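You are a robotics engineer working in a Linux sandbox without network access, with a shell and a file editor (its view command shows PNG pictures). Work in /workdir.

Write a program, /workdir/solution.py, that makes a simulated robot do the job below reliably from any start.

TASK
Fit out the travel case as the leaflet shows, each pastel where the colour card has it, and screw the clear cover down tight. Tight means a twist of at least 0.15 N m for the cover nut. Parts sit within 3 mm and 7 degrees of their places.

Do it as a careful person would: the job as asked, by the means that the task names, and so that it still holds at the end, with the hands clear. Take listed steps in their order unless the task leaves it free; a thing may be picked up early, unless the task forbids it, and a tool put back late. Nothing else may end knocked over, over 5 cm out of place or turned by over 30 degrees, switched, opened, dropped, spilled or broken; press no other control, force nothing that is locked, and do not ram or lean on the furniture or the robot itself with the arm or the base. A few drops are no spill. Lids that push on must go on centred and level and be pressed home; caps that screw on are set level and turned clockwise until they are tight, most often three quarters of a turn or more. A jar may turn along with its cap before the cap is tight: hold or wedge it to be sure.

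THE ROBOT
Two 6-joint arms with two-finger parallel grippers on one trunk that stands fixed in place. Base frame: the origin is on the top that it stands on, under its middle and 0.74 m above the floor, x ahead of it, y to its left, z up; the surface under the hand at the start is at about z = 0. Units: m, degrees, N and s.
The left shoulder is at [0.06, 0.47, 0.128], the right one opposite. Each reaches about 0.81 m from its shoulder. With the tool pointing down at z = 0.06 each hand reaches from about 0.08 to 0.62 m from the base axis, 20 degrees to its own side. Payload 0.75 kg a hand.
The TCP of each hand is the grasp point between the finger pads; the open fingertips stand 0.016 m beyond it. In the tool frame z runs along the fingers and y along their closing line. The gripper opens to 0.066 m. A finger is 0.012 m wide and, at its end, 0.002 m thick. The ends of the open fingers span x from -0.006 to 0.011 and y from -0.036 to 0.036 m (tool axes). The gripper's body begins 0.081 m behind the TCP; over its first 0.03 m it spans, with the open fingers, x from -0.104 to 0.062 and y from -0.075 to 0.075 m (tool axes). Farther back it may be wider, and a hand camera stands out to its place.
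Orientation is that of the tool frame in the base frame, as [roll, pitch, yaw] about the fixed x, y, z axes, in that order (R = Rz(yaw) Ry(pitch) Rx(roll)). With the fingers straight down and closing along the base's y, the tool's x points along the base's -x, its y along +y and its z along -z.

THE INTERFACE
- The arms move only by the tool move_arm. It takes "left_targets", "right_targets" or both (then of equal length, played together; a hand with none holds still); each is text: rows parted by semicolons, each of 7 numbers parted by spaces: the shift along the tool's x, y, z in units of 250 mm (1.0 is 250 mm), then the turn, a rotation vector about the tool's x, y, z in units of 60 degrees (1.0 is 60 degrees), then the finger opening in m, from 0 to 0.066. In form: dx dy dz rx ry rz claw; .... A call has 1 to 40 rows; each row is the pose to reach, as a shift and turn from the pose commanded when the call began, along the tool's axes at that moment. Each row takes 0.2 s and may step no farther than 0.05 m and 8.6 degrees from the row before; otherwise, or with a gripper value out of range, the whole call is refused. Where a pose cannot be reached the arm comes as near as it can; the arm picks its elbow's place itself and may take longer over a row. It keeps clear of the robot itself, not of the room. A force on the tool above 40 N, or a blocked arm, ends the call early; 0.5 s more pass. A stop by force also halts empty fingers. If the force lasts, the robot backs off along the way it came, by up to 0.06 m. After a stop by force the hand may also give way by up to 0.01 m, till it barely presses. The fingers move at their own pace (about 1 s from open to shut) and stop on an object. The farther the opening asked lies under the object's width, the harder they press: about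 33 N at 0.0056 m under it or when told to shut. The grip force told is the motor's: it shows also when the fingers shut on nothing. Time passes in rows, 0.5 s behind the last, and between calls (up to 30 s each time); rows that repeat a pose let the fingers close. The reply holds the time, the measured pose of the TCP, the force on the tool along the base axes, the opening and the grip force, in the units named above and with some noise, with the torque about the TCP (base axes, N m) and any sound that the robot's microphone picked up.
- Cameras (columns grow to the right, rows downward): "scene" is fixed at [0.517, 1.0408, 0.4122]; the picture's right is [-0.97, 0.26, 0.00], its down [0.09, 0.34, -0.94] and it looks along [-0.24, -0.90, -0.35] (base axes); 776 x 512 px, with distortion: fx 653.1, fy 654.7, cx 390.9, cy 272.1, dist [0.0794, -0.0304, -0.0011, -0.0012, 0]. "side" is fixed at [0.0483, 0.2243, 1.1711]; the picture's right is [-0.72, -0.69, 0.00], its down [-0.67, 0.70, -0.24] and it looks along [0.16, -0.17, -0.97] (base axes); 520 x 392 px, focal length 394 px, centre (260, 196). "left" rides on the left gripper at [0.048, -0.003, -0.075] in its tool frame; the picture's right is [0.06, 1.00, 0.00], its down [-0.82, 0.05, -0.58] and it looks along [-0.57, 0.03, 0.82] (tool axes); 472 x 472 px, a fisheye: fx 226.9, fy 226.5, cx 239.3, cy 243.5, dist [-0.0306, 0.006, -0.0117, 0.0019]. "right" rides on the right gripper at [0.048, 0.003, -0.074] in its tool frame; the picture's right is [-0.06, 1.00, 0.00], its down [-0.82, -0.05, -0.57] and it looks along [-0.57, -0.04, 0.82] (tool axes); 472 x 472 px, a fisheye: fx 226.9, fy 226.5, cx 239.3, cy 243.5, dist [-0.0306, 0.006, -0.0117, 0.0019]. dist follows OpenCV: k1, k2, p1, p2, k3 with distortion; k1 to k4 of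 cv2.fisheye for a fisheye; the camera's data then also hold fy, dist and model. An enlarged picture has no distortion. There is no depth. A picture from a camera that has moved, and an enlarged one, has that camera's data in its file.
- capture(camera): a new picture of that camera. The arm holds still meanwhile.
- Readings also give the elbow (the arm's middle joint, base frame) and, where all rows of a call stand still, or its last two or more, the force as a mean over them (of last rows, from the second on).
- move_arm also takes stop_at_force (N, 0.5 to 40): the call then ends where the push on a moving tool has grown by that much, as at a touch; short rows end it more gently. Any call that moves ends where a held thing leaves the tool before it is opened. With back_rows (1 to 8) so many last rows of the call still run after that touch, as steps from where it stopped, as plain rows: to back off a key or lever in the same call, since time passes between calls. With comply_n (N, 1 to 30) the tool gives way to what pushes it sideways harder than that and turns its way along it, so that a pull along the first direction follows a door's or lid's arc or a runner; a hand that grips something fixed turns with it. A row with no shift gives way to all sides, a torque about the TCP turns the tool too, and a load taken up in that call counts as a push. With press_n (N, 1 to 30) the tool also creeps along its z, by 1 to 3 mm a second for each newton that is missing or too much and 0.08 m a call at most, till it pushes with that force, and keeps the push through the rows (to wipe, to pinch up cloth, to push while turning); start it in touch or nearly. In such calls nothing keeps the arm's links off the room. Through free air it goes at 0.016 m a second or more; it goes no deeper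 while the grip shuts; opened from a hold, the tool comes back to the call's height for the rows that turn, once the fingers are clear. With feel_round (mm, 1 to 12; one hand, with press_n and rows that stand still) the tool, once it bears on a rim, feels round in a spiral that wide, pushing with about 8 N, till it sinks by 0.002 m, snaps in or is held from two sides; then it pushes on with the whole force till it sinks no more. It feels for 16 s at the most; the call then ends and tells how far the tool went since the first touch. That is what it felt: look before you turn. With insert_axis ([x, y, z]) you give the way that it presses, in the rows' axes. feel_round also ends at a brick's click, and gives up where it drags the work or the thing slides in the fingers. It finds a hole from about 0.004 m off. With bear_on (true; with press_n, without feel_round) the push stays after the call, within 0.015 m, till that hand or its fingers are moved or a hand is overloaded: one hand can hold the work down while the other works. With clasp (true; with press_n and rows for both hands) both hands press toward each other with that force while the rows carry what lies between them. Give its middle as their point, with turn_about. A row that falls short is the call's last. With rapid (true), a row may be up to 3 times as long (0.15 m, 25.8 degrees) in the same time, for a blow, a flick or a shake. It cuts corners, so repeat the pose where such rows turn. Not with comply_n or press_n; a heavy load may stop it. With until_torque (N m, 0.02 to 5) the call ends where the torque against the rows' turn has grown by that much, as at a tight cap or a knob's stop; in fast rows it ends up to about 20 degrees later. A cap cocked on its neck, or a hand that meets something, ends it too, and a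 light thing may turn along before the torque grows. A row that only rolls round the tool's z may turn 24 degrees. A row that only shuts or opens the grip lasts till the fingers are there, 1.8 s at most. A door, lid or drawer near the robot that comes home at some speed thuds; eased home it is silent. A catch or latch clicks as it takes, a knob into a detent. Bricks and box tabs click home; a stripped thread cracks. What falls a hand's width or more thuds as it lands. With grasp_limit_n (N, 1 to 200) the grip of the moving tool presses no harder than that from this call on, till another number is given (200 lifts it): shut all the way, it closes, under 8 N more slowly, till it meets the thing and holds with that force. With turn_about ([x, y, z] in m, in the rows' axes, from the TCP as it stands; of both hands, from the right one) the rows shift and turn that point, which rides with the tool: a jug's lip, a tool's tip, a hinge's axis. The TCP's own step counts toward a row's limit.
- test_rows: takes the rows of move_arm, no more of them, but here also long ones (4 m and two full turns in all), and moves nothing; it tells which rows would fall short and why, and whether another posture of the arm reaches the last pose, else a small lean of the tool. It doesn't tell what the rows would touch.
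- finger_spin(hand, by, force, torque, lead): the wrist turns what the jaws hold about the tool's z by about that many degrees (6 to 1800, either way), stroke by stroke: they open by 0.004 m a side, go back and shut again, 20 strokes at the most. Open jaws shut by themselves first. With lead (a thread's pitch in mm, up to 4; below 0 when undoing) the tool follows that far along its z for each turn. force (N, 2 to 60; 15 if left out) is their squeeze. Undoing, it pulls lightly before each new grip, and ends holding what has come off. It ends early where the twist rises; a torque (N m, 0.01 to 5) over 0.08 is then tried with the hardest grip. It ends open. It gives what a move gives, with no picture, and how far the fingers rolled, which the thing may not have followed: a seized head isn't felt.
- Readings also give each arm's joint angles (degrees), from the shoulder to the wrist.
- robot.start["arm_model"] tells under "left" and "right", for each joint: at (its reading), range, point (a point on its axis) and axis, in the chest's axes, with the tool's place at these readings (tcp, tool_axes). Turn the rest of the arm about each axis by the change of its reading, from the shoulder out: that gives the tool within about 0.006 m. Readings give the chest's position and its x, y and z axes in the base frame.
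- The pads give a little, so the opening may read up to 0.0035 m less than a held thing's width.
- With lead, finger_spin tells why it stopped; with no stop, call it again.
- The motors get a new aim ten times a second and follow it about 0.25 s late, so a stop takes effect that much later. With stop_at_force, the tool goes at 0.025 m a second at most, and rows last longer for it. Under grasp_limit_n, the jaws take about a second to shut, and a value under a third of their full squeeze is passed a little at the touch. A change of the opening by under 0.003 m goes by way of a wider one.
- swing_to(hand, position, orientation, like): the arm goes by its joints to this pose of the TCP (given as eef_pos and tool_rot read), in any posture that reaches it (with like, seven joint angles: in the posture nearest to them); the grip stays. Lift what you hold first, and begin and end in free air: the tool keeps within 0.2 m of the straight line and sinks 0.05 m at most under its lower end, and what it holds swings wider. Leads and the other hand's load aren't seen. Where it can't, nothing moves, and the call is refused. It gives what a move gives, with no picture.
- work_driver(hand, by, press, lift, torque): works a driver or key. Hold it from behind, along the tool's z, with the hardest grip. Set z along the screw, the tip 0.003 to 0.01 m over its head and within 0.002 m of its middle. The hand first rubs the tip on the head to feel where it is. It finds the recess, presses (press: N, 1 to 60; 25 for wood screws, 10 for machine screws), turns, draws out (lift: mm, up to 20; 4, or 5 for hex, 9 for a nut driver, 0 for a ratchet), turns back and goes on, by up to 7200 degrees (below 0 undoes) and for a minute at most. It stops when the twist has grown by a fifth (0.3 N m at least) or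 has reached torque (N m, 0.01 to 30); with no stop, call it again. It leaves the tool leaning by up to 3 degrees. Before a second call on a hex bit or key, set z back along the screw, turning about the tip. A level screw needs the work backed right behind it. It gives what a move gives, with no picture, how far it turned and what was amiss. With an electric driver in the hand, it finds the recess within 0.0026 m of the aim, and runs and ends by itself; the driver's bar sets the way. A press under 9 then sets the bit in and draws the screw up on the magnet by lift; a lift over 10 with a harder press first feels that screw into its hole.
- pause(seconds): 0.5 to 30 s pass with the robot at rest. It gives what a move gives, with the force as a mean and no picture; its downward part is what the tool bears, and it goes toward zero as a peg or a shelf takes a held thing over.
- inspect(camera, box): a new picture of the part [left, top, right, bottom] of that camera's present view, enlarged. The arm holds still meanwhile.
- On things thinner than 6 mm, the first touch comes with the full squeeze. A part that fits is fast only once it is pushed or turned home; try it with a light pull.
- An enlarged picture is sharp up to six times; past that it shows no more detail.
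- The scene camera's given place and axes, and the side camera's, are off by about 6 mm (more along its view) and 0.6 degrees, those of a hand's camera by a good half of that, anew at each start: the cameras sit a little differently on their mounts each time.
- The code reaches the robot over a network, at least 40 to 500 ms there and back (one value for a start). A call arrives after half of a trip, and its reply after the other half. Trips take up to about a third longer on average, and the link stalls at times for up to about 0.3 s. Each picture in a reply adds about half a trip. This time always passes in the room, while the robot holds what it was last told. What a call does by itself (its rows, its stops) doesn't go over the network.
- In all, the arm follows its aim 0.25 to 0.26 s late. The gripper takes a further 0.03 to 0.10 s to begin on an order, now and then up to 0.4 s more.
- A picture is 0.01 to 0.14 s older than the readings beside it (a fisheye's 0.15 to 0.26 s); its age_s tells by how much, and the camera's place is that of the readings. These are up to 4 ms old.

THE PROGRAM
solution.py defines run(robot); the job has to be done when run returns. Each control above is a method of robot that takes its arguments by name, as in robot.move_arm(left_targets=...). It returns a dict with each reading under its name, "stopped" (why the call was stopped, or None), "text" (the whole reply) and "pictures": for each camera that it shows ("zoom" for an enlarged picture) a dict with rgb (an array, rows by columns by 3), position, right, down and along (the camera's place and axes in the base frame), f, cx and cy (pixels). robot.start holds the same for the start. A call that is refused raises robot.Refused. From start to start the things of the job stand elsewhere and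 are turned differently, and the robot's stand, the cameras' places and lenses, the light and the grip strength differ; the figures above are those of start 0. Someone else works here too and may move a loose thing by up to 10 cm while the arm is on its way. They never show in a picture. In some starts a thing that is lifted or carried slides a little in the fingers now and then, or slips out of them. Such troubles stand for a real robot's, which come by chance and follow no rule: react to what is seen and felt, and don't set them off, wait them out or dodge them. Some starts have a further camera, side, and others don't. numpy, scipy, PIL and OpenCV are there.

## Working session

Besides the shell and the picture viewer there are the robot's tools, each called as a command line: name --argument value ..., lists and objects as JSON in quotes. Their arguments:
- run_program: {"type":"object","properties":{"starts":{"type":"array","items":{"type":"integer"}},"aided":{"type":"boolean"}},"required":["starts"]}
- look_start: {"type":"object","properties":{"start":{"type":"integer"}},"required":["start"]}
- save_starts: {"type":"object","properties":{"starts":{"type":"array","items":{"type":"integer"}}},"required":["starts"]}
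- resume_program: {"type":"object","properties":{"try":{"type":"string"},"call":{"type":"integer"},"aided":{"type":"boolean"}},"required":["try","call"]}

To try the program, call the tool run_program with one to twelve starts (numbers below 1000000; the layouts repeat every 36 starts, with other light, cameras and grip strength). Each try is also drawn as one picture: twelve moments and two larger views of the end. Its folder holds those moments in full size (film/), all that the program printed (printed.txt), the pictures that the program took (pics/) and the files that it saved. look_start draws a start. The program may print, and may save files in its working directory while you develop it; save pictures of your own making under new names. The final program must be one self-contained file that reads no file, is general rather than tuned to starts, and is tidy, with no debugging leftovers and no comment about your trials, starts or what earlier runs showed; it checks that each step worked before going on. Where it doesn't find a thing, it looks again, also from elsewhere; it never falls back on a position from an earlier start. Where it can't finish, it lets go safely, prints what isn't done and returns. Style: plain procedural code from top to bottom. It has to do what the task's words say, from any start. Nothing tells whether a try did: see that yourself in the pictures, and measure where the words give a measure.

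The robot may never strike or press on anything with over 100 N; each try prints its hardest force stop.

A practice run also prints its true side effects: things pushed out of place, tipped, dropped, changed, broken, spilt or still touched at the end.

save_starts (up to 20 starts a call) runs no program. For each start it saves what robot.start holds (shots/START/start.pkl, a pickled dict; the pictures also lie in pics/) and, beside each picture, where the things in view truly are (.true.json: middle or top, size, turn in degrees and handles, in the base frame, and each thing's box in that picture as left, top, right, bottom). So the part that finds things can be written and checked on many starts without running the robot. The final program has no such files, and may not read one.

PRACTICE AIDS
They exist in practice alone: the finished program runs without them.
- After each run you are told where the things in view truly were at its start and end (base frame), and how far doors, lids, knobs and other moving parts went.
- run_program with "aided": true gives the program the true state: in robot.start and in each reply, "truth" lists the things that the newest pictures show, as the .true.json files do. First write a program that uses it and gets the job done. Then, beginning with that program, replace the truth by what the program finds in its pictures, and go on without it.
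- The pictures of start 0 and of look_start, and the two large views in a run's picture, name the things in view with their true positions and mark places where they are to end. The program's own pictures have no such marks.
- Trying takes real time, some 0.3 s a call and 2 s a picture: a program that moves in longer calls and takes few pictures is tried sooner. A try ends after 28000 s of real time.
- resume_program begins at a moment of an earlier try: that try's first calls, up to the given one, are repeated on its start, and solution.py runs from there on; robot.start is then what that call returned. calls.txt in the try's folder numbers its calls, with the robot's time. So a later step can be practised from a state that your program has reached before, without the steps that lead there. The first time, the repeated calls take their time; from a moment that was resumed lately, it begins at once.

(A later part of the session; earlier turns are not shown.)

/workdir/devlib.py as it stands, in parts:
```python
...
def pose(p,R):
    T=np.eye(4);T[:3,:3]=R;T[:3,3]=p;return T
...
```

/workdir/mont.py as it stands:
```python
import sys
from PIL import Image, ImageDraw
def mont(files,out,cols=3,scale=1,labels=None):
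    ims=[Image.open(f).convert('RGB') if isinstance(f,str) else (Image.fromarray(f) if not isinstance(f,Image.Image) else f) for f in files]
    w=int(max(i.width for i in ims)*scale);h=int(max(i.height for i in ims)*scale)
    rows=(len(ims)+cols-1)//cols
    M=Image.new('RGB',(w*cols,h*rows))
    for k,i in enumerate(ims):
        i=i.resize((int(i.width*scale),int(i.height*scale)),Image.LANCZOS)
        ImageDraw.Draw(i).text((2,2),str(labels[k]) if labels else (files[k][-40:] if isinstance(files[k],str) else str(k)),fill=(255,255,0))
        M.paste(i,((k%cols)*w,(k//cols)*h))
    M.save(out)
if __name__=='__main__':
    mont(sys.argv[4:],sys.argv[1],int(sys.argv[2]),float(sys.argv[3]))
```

View /workdir/v/b.png

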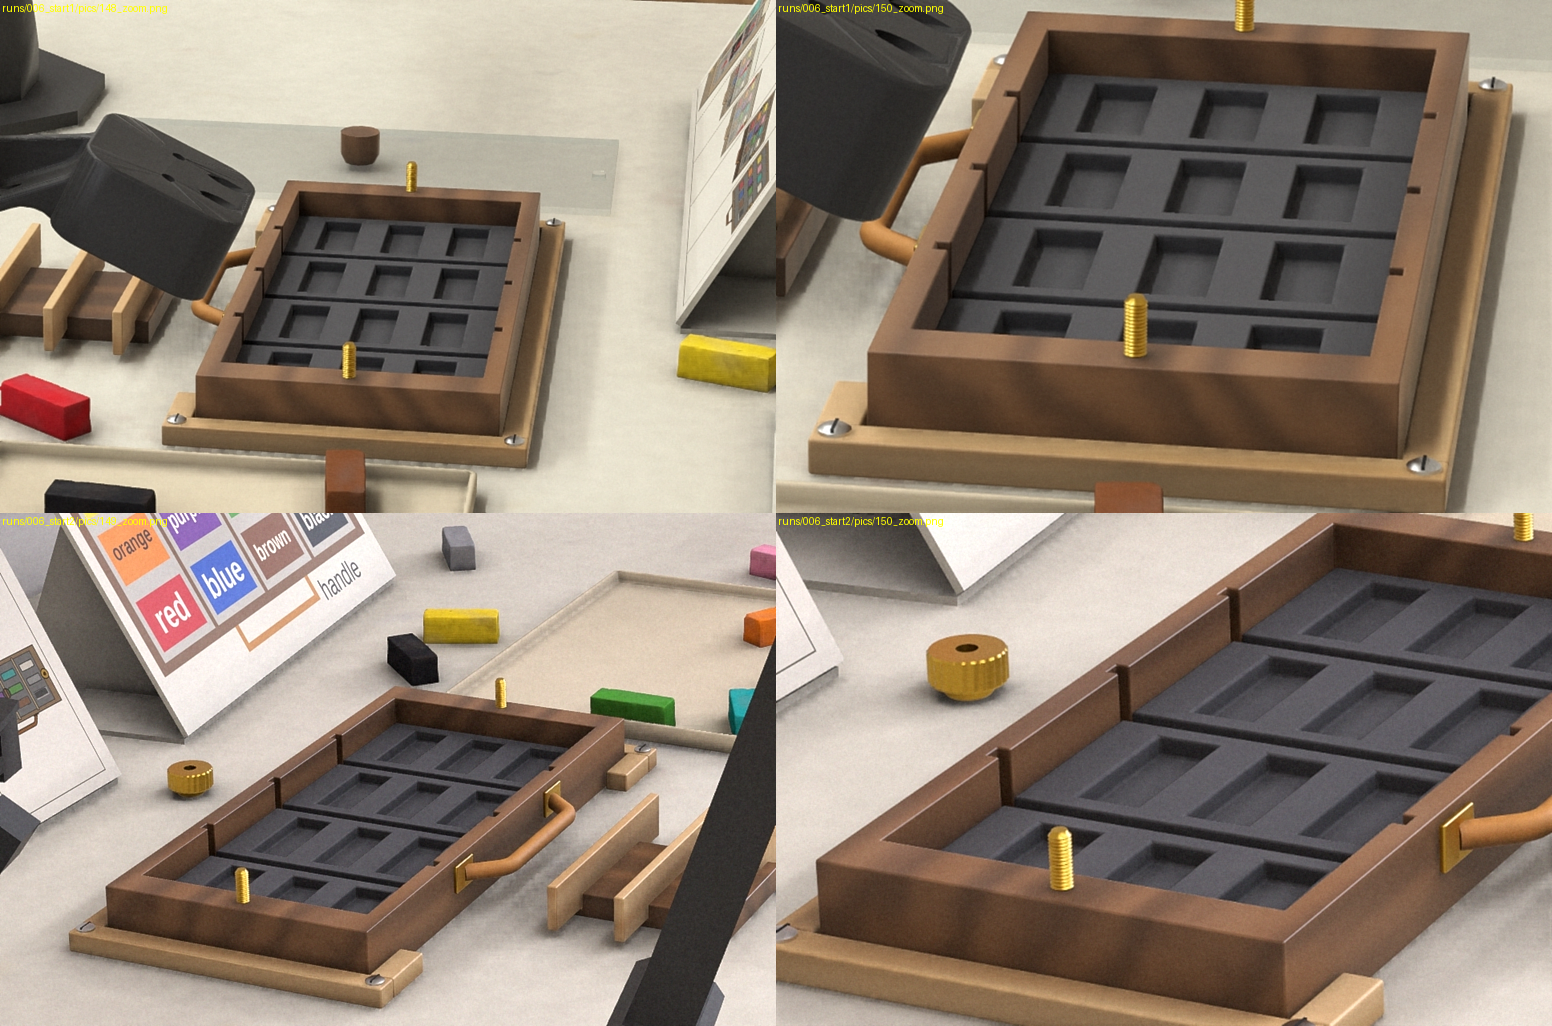

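View /workdir/v/a.png

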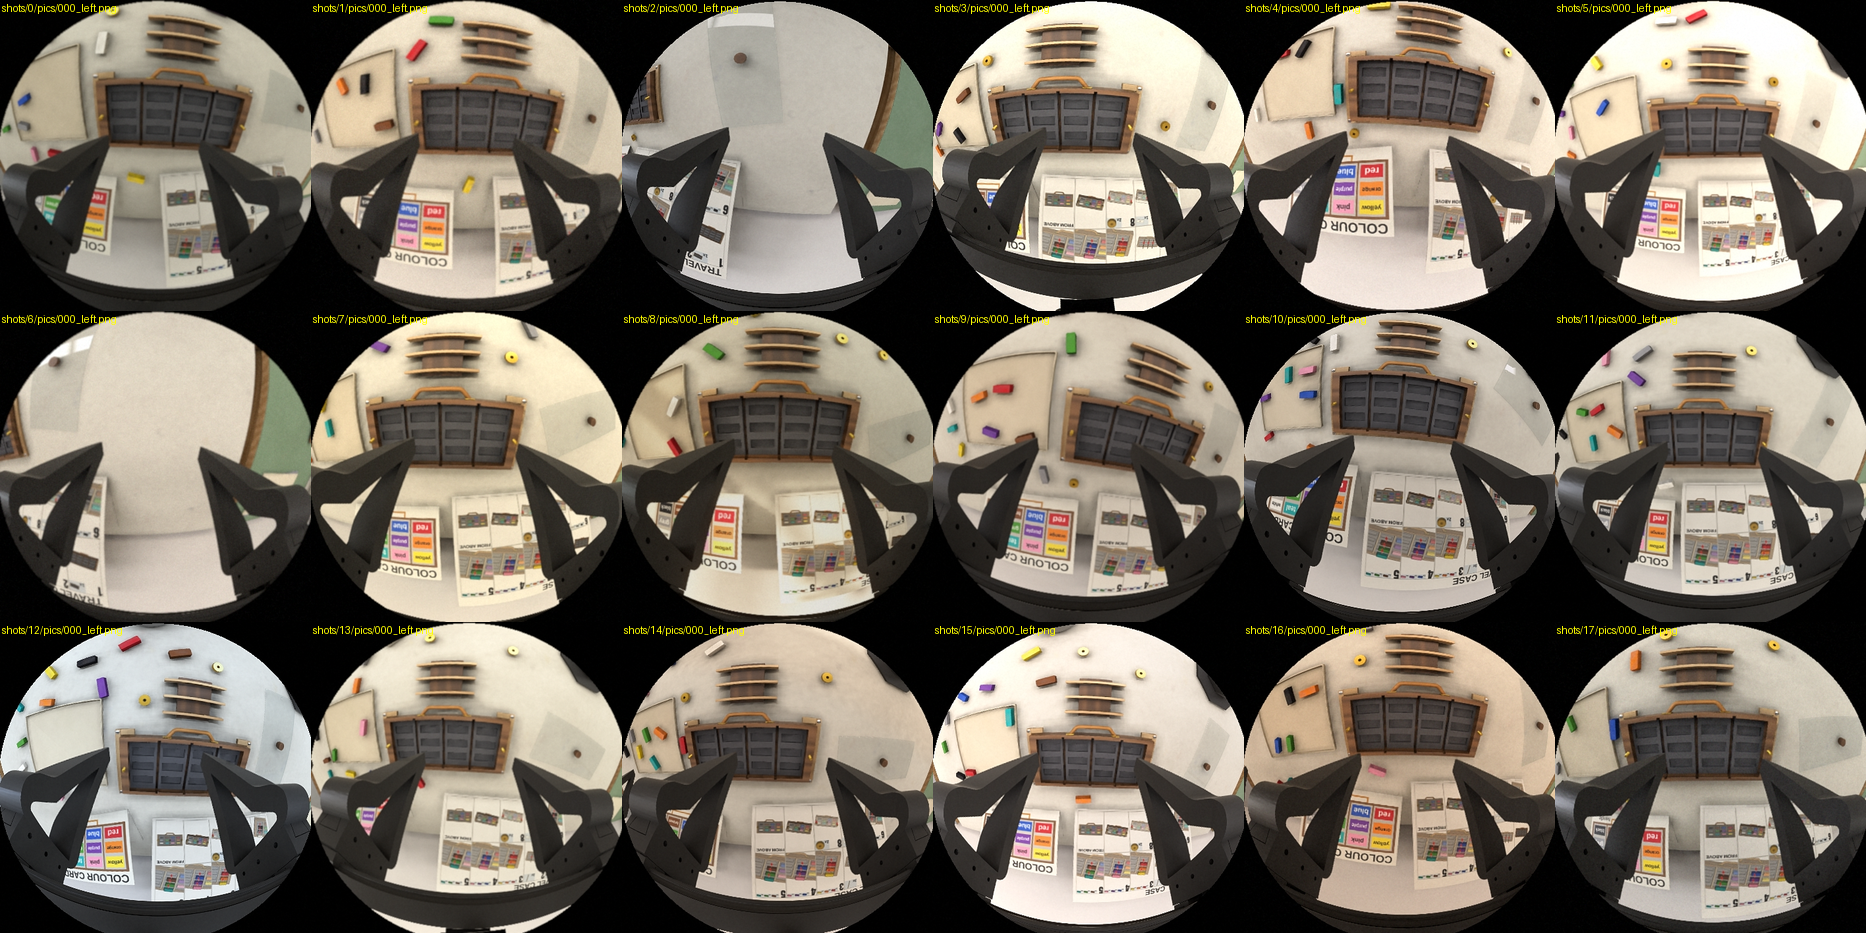

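```bash
cd /workdir; cat > vis0.py <<'E'
import numpy as np, cv2, pickle
from scipy.spatial.transform import Rotation as Rot
from scipy import ndimage as ndi
from devlib import pose,rot,read
inv=np.linalg.inv
def camT(p):
    U,_,V=np.linalg.svd(np.column_stack([p['right'],p['down'],p['along']]));return pose(p['position'],U@V)
def tf(T,P): return np.asarray(P)@T[:3,:3].T+T[:3,3]
def proj(p,P):
    x,y,z=P[...,0],P[...,1],P[...,2]
    if p.get('model')=='fisheye':
        r=np.hypot(x,y)+1e-12;t=np.minimum(np.arctan2(r,z),1.45);k=p['dist'];t2=t*t
        s=t*(1+t2*(k[0]+t2*(k[1]+t2*(k[2]+t2*k[3]))))/r
    else: s=1/np.maximum(z,1e-4)
    return np.stack([p['f']*x*s+p['cx']-.5,p.get('fy',p['f'])*y*s+p['cy']-.5],-1)
def twist(x): return pose(x[:3],Rot.from_rotvec(x[3:6]).as_matrix())
def box_edges(B,step):
    """returns (box index, weights lo/hi), axis, free dir"""
    out=[]
    lo,hi,mat=B[:,0:6:2],B[:,1:6:2],B[:,6]
    for i in range(len(B)):
        if mat[i]==0: continue
        for k in range(3):
            a,b=(k+1)%3,(k+2)%3
            n=int((hi[i,k]-lo[i,k])/step+.3)
            for sa in (0,1):
                for sb in (0,1):
                    for t in (np.arange(n)+.5)/max(n,1):
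                        w=np.zeros(3);w[k]=t;w[a]=sa;w[b]=sb
                        P=lo[i]+w*(hi[i]-lo[i]);Q=np.zeros((4,3));Q[:,a]=[1,1,-1,-1];Q[:,b]=[1,-1,-1,1]
                        X=P+Q*1e-5
                        ins=((X[:,None]>lo)&(X[:,None]<hi)).all(2);occ=ins.any(1);m={mat[j] for j in ins.argmax(1)[occ]}
                        if occ.sum()==1 or (occ.sum() in(2,3) and len(m)>1): out.append((i,*w,k,*Q[~occ].mean(0),occ.sum()))
    return np.array(out)
def pts(B,E):
    i=E[:,0].astype(int);return B[i,0:6:2]+E[:,1:4]*(B[i,1:6:2]-B[i,0:6:2])
def hidden(P,eye,B):
    d=eye-P;d[np.abs(d)<1e-9]=1e-9
    t0=(B[None,:,0:6:2]-P[:,None])/d[:,None];t1=(B[None,:,1:6:2]-P[:,None])/d[:,None]
    a=np.minimum(t0,t1).max(2);b=np.maximum(t0,t1).min(2)
    return ((a<b)&(b>0)&(a<1)).any(1)
def search(img,uv,n,r):
    s=np.arange(-r-1,r+1.01,.5);t=np.stack([-n[:,1],n[:,0]],1)
    prof=0
    for o in (-1.5,-.5,.5,1.5):
        X=(uv[:,None]+n[:,None]*s[None,:,None]+o*t[:,None]).astype(np.float32)
        prof=prof+cv2.remap(img,X[...,0],X[...,1],cv2.INTER_CUBIC)/4
    g=np.linalg.norm(prof[:,2:]-prof[:,:-2],axis=2);s=s[1:-1]
    pk=(g[:,1:-1]>=g[:,2:])&(g[:,1:-1]>g[:,:-2])
    sc=g[:,1:-1]*pk*np.exp(-.5*(s[1:-1]/r)**2)
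    k=sc.argmax(1)+1;i=np.arange(len(k));a,b,c=g[i,k-1],g[i,k],g[i,k+1]
    return s[k]+.25*(a-c)/np.minimum(a-2*b+c,-1e-6),b*pk[i,k-1]
def match(p,img,T,B,E,r,free):
    P=pts(B,E);Ti=inv(T);D=np.eye(3)[E[:,4].astype(int)]
    uv=proj(p,tf(Ti,P));t=proj(p,tf(Ti,P+D*1e-4))-uv;L=np.linalg.norm(t,axis=1)+1e-9;n=np.stack([-t[:,1],t[:,0]],1)/L[:,None]
    h,w=free.shape;u=np.clip(uv.round().astype(int),0,[w-1,h-1])
    ok=free[u[:,1],u[:,0]]>r+2
    ok[ok]=~hidden((P+E[:,5:8]*2e-5)[ok],T[:3,3],B)
    idx=np.nonzero(ok)[0]
    d,g=search(img,uv[idx],n[idx],r)
    k=g>2.5
    return idx[k],(uv[idx]+n[idx]*d[:,None])[k],n[idx][k],g[k]
def fit(p,img,T,B,E,free,radii):
    for r in radii:
        idx,m,n,g=match(p,img,T,B,E,r,free);P=pts(B,E)[idx]
        for it in range(4):
            f=lambda x:((proj(p,tf(inv(T@twist(x)),P))-m)*n).sum(1)
            e=f(np.zeros(6));J=np.stack([(f(v*1e-6)-e)/1e-6 for v in np.eye(6)],1)
            w=np.minimum(g/12,1)/(1+(e/(r*.25))**2)
            T=T@twist(-np.linalg.solve(J.T@(J*w[:,None])+np.eye(6),J.T@(w*e)))
    return T,np.median(np.abs(e)),len(e)
def draw(p,T,B,E,z=2):
    im=cv2.resize(p['rgb'],None,fx=z,fy=z,interpolation=cv2.INTER_CUBIC);P=pts(B,E)
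    ok=~hidden(P+E[:,5:8]*2e-5,T[:3,3],B)
    for u in (proj(p,tf(inv(T),P[ok]))+.5)*z:
        if 0<=u[0]<im.shape[1] and 0<=u[1]<im.shape[0]: im[int(u[1]),int(u[0])]=(0,255,0)
    return im
G=dict(a=68.5,b=147.5,H=28,ia=58.5,ib=129,F=15,sy=65.5,sw=3.3,sa=64,px=36,pa=10.5,pb=24.5,py0=32.7,py1=98,PF=9,FL=5,ca=80,cb=159,CH=10,cg=1,cc=118,rx=-150,ry=0,ra=42,rb=35,RH=12,dt=2.5,dl=63,DH=26.6,dp=34)
def case(g,rack=True):
    globals().update({'_'+k:v for k,v in g.items()})
    B=[(-1000,1000,-1000,1000,-10,0,0),(-_a,_a,-_b,_b,0,_FL,1)]
    ys=[-_ib,-_sy-_sw,-_sy+_sw,-_sw,_sw,_sy-_sw,_sy+_sw,_ib]
    for s in (1,-1):
        B+=[(-_a,_a,*sorted((s*_ib,s*_b)),_FL,_H,1),(*sorted((s*_sa,s*_a)),-_ib,_ib,_FL,_H,1)]
        B+=[(*sorted((s*_ia,s*_sa)),ys[2*k],ys[2*k+1],_FL,_H,1) for k in range(4)]
        B+=[(-_ca,_ca,*sorted((s*(_b+_cg),s*_cb)),0,_CH,3),(-_ca,-_a-_cg,*sorted((s*(_b+_cg),s*_cc)),0,_CH,3)]
    B+=[(_a+_cg,_ca,-_b-_cg,_b+_cg,0,_CH,3)]
    xs=[-_ia,-_px-_pa,-_px+_pa,-_pa,_pa,_px-_pa,_px+_pa,_ia]
    for k,y in enumerate((-_py1,-_py0,_py0,_py1)):
        B+=[(-_ia,_ia,ys[2*k],y-_pb,_FL,_F,2),(-_ia,_ia,y+_pb,ys[2*k+1],_FL,_F,2),(-_ia,_ia,y-_pb,y+_pb,_FL,_PF,2)]
        B+=[(xs[2*j],xs[2*j+1],y-_pb,y+_pb,_PF,_F,2) for j in range(4)]
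    if rack:
        B+=[(_rx+k*_dp-_dt,_rx+k*_dp+_dt,_ry-_dl,_ry+_dl,4,_DH,4) for k in(-1,0,1)]
        B+=[(_rx-_ra,_rx+_ra,_ry-_rb,_ry+_rb,0,_RH,1)]
    B=np.array(B,float);B[:,:6]/=1000;return B
def freemask(m):
    m=m.astype(np.uint8).copy();m[0]=m[-1]=0;m[:,0]=m[:,-1]=0
    return cv2.distanceTransform(m,cv2.DIST_L2,3)
def coarse(p,T,free,span=7):
    img=cv2.GaussianBlur(p['rgb'][...,2].astype(np.float32),(0,0),2)
    X,Y=np.meshgrid(np.arange(-.21,.101,.006),np.arange(-.18,.181,.006));X=X.ravel();Y=Y.ravel()
    c=(abs(X)<.075)&(abs(Y)<.155);r=(abs(X+.15)<.042)&(abs(Y)<.04);k=(X>-.1)|(abs(Y)<.09)
    P=np.stack([X,Y,c*.02+r*.012],1)[k];v=-(c|r)[k].astype(float)
    def sc(T):
        u=np.clip(proj(p,tf(inv(T),P)).round().astype(int),0,np.array(img.shape[::-1])-1);ok=free[u[:,1],u[:,0]]>2
        return np.corrcoef(img[u[ok,1],u[ok,0]],v[ok])[0,1] if ok.sum()>50 else -1
    from scipy.optimize import minimize
    c=[T@twist(np.radians([0,0,0,a,b,0])) for a in np.linspace(-span,span,11) for b in np.linspace(-span,span,11)]
    T=max(c,key=sc);s=np.array([.005,.005,.005,.03,.03,.03])*[1,1,1,span/7,span/7,1]
    r=minimize(lambda x:-sc(T@twist(x*s))+.002*x@x,np.zeros(6),method='Nelder-Mead',options=dict(initial_simplex=np.vstack([np.zeros(6),np.eye(6)]),maxfev=300))
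    return T@twist(r.x*s),-r.fun
E
cat > ba1.py <<'E'
from vis0 import *
from mont import mont
B=case(G);E=box_edges(B,.004);print(len(E))
V=[];ims=[]
for run,c in (('006_start1',[.38,.1,0]),('006_start2',[.38,0,0])):
    L=pickle.load(open(f'runs/{run}/log.pkl','rb'));K=pose(c,np.eye(3))
    for cam in ('left','right','side','scene'):
        P=[l for l in L if l[0]=='pic' and l[1]==cam][:24]
        if cam in('left','right'):
            m=np.percentile([l[2]['rgb'].max(2) for l in P],90,axis=0)>105
            m=ndi.binary_opening(m,iterations=3)
        else: m=np.ones(P[0][2]['rgb'].shape[:2])
        free=freemask(m)
        for i,l in enumerate(P):
            p=l[2];T0=inv(K)@camT(p);img=cv2.GaussianBlur(p['rgb'].astype(np.float32),(0,0),.6)
            T,s=coarse(p,T0,free,7 if cam in('left','right') else 1.5)
            T,e,n=fit(p,img,T,B,E,free,(8,6,4,3,2,2) if cam in('left','right') else (20,14,10,8,6,4,3))
            V.append(dict(run=run,cam=cam,p=p,r=l[3],cmd=l[4],K=K,T=T,T0=T0,free=free,e=e,n=n))
            if i<1: ims.append(draw(p,T,B,E,1.4))
        print(run,cam,[round(v['e'],2) for v in V[-len(P):]])
pickle.dump(V,open('V.pkl','wb'));mont(ims[:1]+ims[2:4]+ims[5:6],'v/a.png',2)
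E
time python3 ba1.py | sed 's/np.float64//g'
```

```text
2866
006_start1 left [(0.45), (0.86), (0.54), (0.71), (0.67), (0.78), (0.73), (0.47), (0.72), (0.87), (0.79), (0.81), (0.65), (0.73), (0.78), (0.73), (0.55), (0.6), (0.52), (0.64), (0.66), (0.64), (0.74), (0.78)]
006_start1 right [(0.71), (0.83), (0.48), (0.55), (0.86), (0.71), (0.52), (0.84), (0.59), (0.71), (0.83), (0.78), (0.51), (0.74), (0.74), (0.41), (0.69), (0.76), (0.67), (0.89), (0.73), (0.75), (0.95), (0.83)]
006_start1 side [(0.78), (1.13), (1.07), (0.57)]
006_start1 scene [(1.1), (1.25), (1.06), (1.19)]
006_start2 left [(0.41), (0.81), (0.59), (0.68), (0.56), (0.69), (0.61), (0.7), (0.48), (0.8), (0.81), (0.68), (0.71), (0.67), (0.82), (0.82), (0.83), (0.57), (0.87), (0.83), (0.71), (0.76), (0.64), (0.69)]
006_start2 right [(0.79), (0.54), (0.68), (0.53), (0.86), (0.72), (0.59), (0.43), (0.45), (0.55), (0.84), (0.61), (0.66), (0.41), (0.59), (0.75), (0.68), (0.63), (0.57), (0.48), (0.88), (0.51), (0.81), (0.53)]
006_start2 side [(0.87), (1.3), (1.34), (0.34)]
006_start2 scene [(1.16), (1.09), (1.17), (1.25)]
real	0m39.149s
user	0m38.462s
sys	0m0.755s
```

View /workdir/v/a.png

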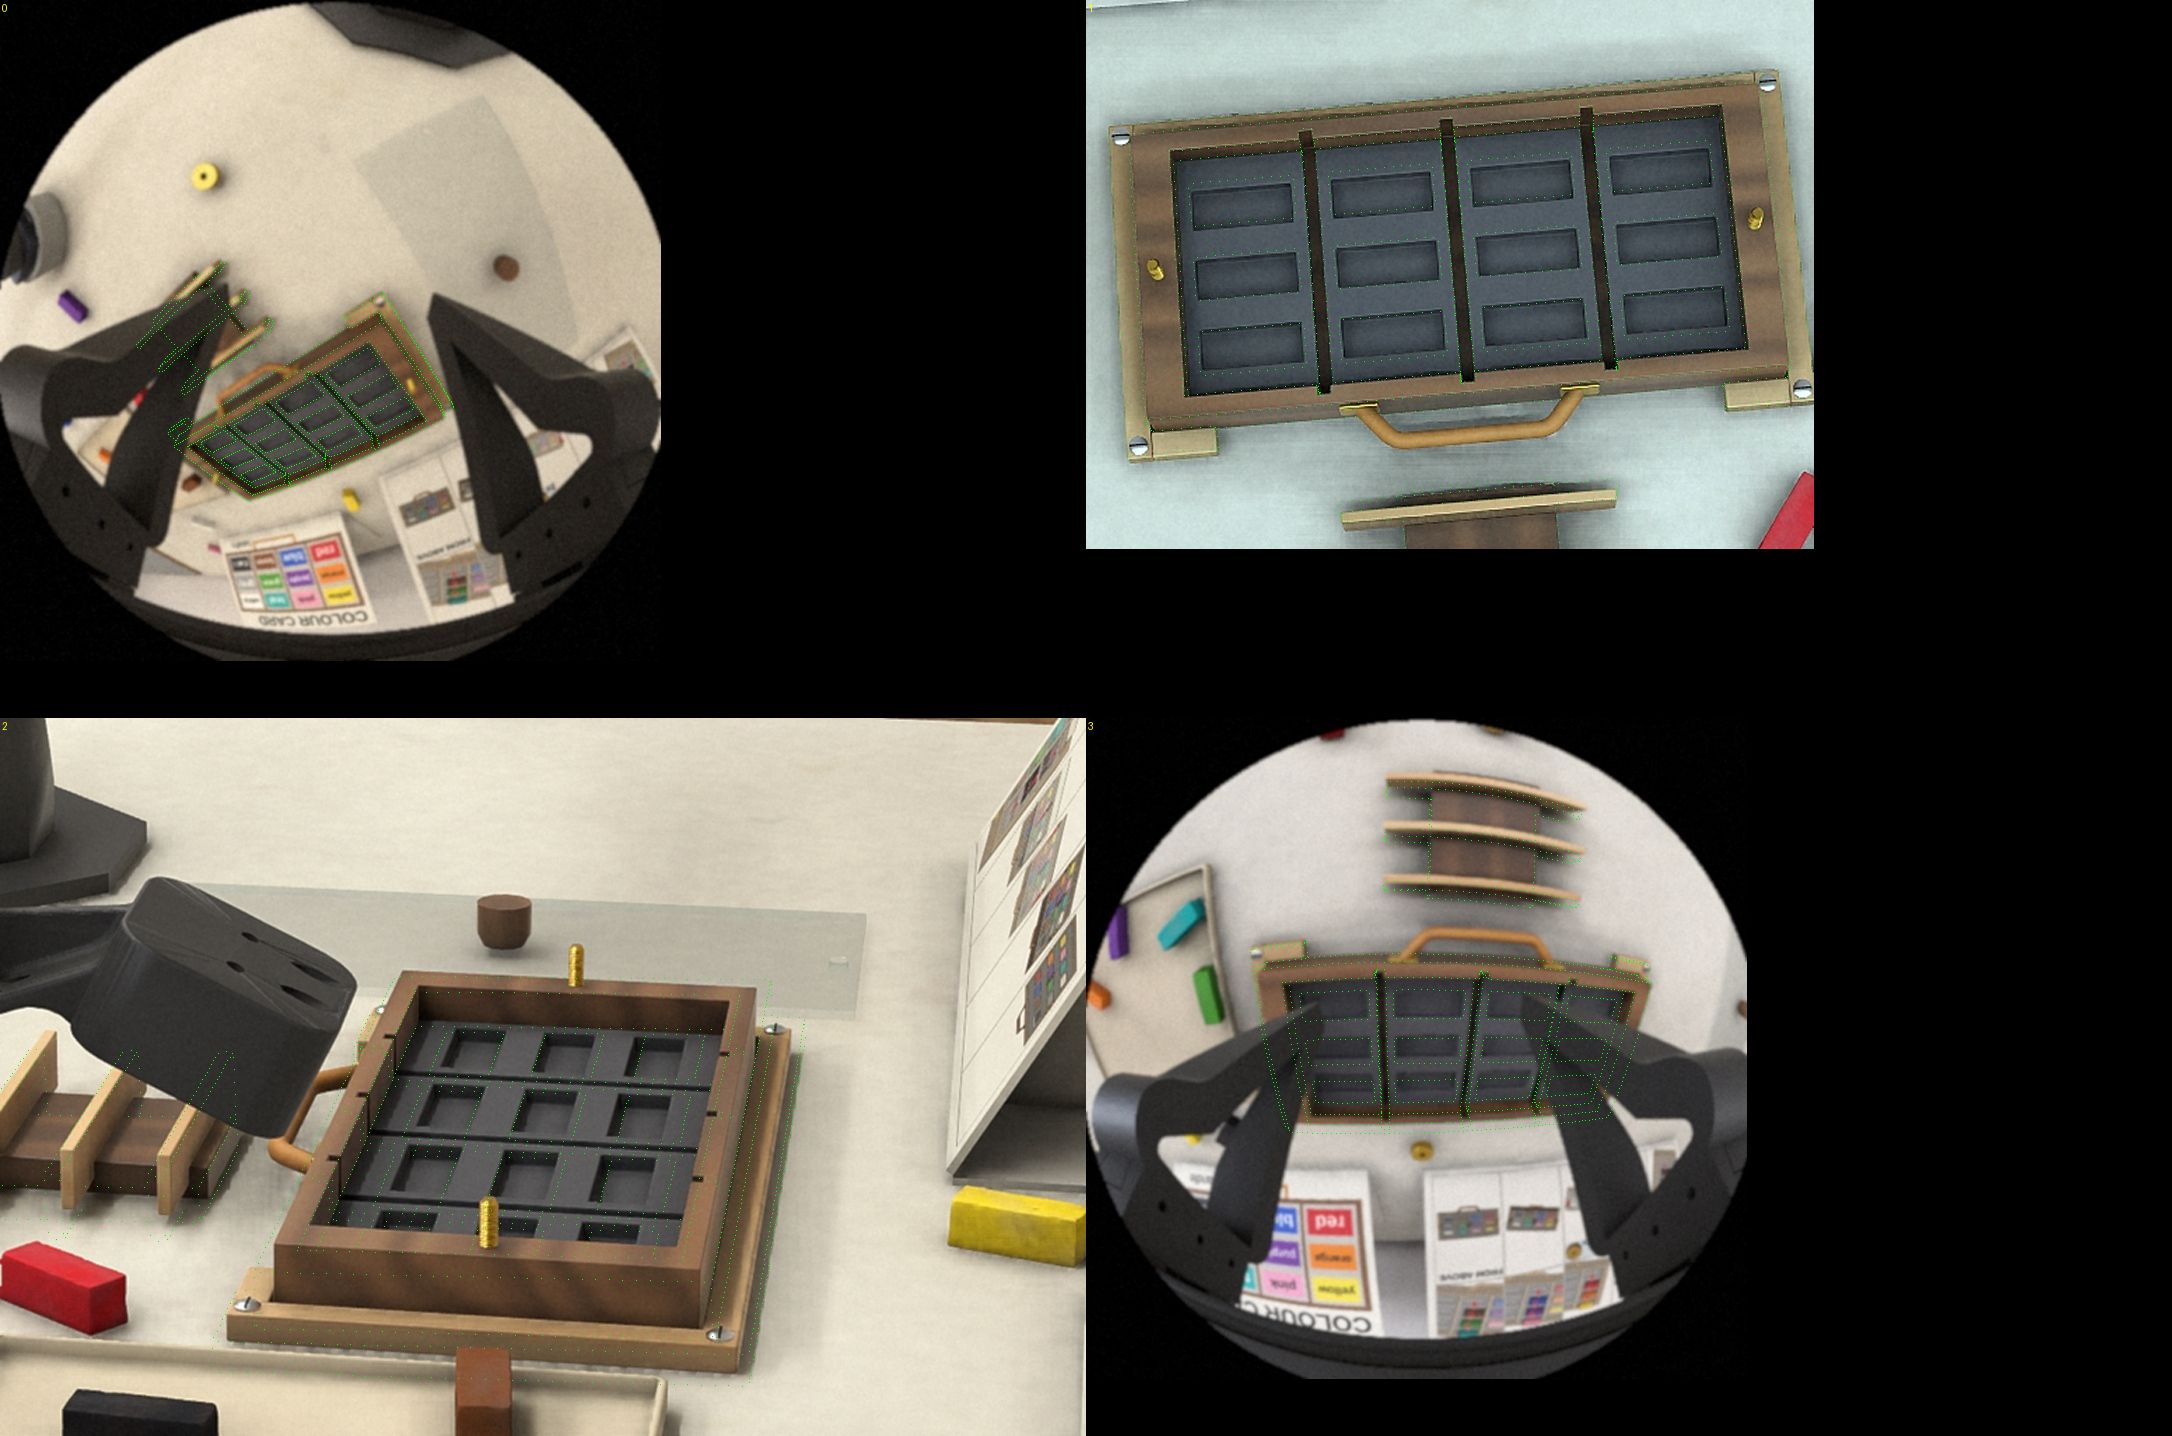

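```bash
cd /workdir; cat > ba2.py <<'E'
from vis0 import *
from mont import mont
from scipy.optimize import least_squares
V=pickle.load(open('V.pkl','rb'))
a,b,H=.0685,.1475,.028
man={'006_start1':([[-a,-b,H],[a,-b,H],[-a,b,H],[a,b,H],[-.08,-.159,0],[.08,-.159,0]],[[196,376],[502,393],[286,181],[540,193],[162,443],[527,468]]),
'006_start2':([[a,b,H],[-a,b,H],[a,-b,H],[-a,-b,H],[.08,.159,0],[-.08,.159,0]],[[106,886-513],[368,931-513],[394,686-513],[624,719-513],[70,948-513],[383,1008-513]])}
B=case(G);E=box_edges(B,.004)
for run,(P,u) in man.items():
    vs=[v for v in V if v['run']==run and v['cam']=='scene'];v=vs[0]
    r=least_squares(lambda x:np.r_[(proj(v['p'],tf(inv(v['T0']@twist(x)),np.array(P)))-u).ravel(),x*50],np.zeros(6));print(r.fun.round(1),r.x)
    T=v['T0']@twist(r.x)
    for v in vs:v['T']=T
for v in V: v['img']=cv2.GaussianBlur(v['p']['rgb'].astype(np.float32),(0,0),.6)
def ba(V,g,keys,radii):
  for r in radii:
    B=case(g);E=box_edges(B,.004);dB=[case({**g,k:g[k]+.001}) for k in keys]
    S=np.eye(len(keys))*1.;s=np.zeros(len(keys));st=[]
    for v in V:
        rr=r*(1 if v['cam'] in('left','right') else 2)
        idx,m,n,gr=match(v['p'],v['img'],v['T'],B,E,rr,v['free'])
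        f=lambda x,B:((proj(v['p'],tf(inv(v['T']@twist(x)),pts(B,E[idx])))-m)*n).sum(1)
        z=np.zeros(6);e=f(z,B);J=np.stack([(f(k*1e-6,B)-e)/1e-6 for k in np.eye(6)],1);Jg=np.stack([(f(z,d)-e)/.001 for d in dB],1)
        w=np.minimum(gr/12,1)/(1+(e/(rr*.25))**2);v['e']=np.median(abs(e))
        A=inv(J.T@(J*w[:,None])+np.eye(6));C=J.T@(Jg*w[:,None]);bb=J.T@(w*e)
        S+=Jg.T@(Jg*w[:,None])-C.T@A@C;s+=Jg.T@(w*e)-C.T@A@bb;st.append((A,C,bb))
    d=-np.linalg.solve(S,s)
    for k,x in zip(keys,d): g[k]+=x
    for v,(A,C,bb) in zip(V,st): v['T']=v['T']@twist(-A@(bb+C@d))
  print(np.mean([v['e'] for v in V]),{k:round(float(x),2) for k,x in g.items()})
  return g
g=dict(G);F=[v for v in V if v['cam'] in('side','scene')]
ba(F,g,[k for k in G if k!='b'],[4]*6+[3]*6+[2]*6+[1.2]*8)
print(np.round([v['e'] for v in F],2))
B=case(g);E=box_edges(B,.002)
mont([draw(v['p'],v['T'],B,E,1) for v in (F[4],F[6],F[12],F[15])],'v/a.png',2)
Hn=[v for v in V if v['cam'] in('left','right')];E=box_edges(B,.004)
for v in Hn: v['T'],v['e'],v['n']=fit(v['p'],v['img'],v['T'],B,E,v['free'],(8,6,4,3,2,2,2))
print(np.round([v['e'] for v in Hn],2))
pickle.dump([{k:x for k,x in v.items() if k!='img'} for v in V],open('V2.pkl','wb'))
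ba(Hn,dict(g),[k for k in G if k!='sy'],[3]*3+[2]*5)
E
time python3 ba2.py
```

```text
[-2.1  0.3  1.1  2.  -1.  -0.4  1.1  0.3  2.1 -0.2 -1.3 -2.  -0.5  0.4
  0.7  0.9  0.5  0.2] [-0.00986394  0.00780044  0.01306955  0.01736451  0.00993925  0.00467026]
[-2.4  0.3  1.   2.5 -0.8 -0.2  1.1  0.3  2.2 -0.4 -1.  -2.5 -0.6 -0.1
  0.   0.6  0.5  0.2] [-0.01226271 -0.00152705  0.00075385  0.01152992  0.00956898  0.00335848]
0.4547460695770589 {'a': 68.37, 'b': 147.5, 'H': 29.44, 'ia': 59.42, 'ib': 129.59, 'F': 15.39, 'sy': 66.08, 'sw': 3.08, 'sa': 63.41, 'px': 33.92, 'pa': 9.71, 'pb': 26.77, 'py0': 29.9, 'py1': 95.93, 'PF': 11.72, 'FL': -0.67, 'ca': 81.53, 'cb': 160.94, 'CH': 9.26, 'cg': 1.27, 'cc': 118.95, 'rx': -154.76, 'ry': 0.13, 'ra': 43.85, 'rb': 34.98, 'RH': 11.6, 'dt': 2.35, 'dl': 62.85, 'DH': 25.97, 'dp': 33.91}
[0.18 0.59 0.73 0.62 0.24 0.22 0.31 0.52 0.2  0.78 0.83 0.19 0.25 0.35
 0.42 0.84]
[0.26 0.59 0.28 0.27 0.26 0.27 0.84 0.3  0.38 0.26 0.78 0.52 0.29 0.28
 0.3  0.31 0.34 0.52 0.26 0.61 0.31 0.27 0.54 0.29 0.22 0.26 0.32 0.24
 0.73 0.23 0.23 0.66 0.3  0.25 0.87 0.49 0.24 0.26 0.27 0.26 0.53 0.32
 0.25 0.76 0.23 0.75 0.26 0.28 0.15 0.73 0.16 0.15 0.2  0.14 0.16 0.44
 0.14 0.85 0.62 0.19 0.17 0.15 0.23 0.15 0.19 0.2  0.9  0.22 0.73 0.15
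 0.14 0.17 0.29 0.35 0.66 0.29 0.27 0.27 0.32 0.3  0.33 0.3  0.29 0.32
 0.3  0.36 0.26 0.29 0.27 0.29 0.27 0.32 0.3  0.29 0.31 0.3 ]
0.32067526363882476 {'a': 68.24, 'b': 147.39, 'H': 28.66, 'ia': 59.25, 'ib': 129.31, 'F': 14.81, 'sy': 66.08, 'sw': 2.89, 'sa': 63.11, 'px': 33.96, 'pa': 9.75, 'pb': 26.89, 'py0': 29.76, 'py1': 95.81, 'PF': 8.25, 'FL': -0.67, 'ca': 81.38, 'cb': 160.53, 'CH': 8.82, 'cg': 1.51, 'cc': 118.82, 'rx': -154.67, 'ry': 0.01, 'ra': 43.78, 'rb': 34.95, 'RH': 10.7, 'dt': 2.55, 'dl': 62.53, 'DH': 25.29, 'dp': 33.89}
real	1m1.059s
user	1m32.477s
sys	0m0.699s
```

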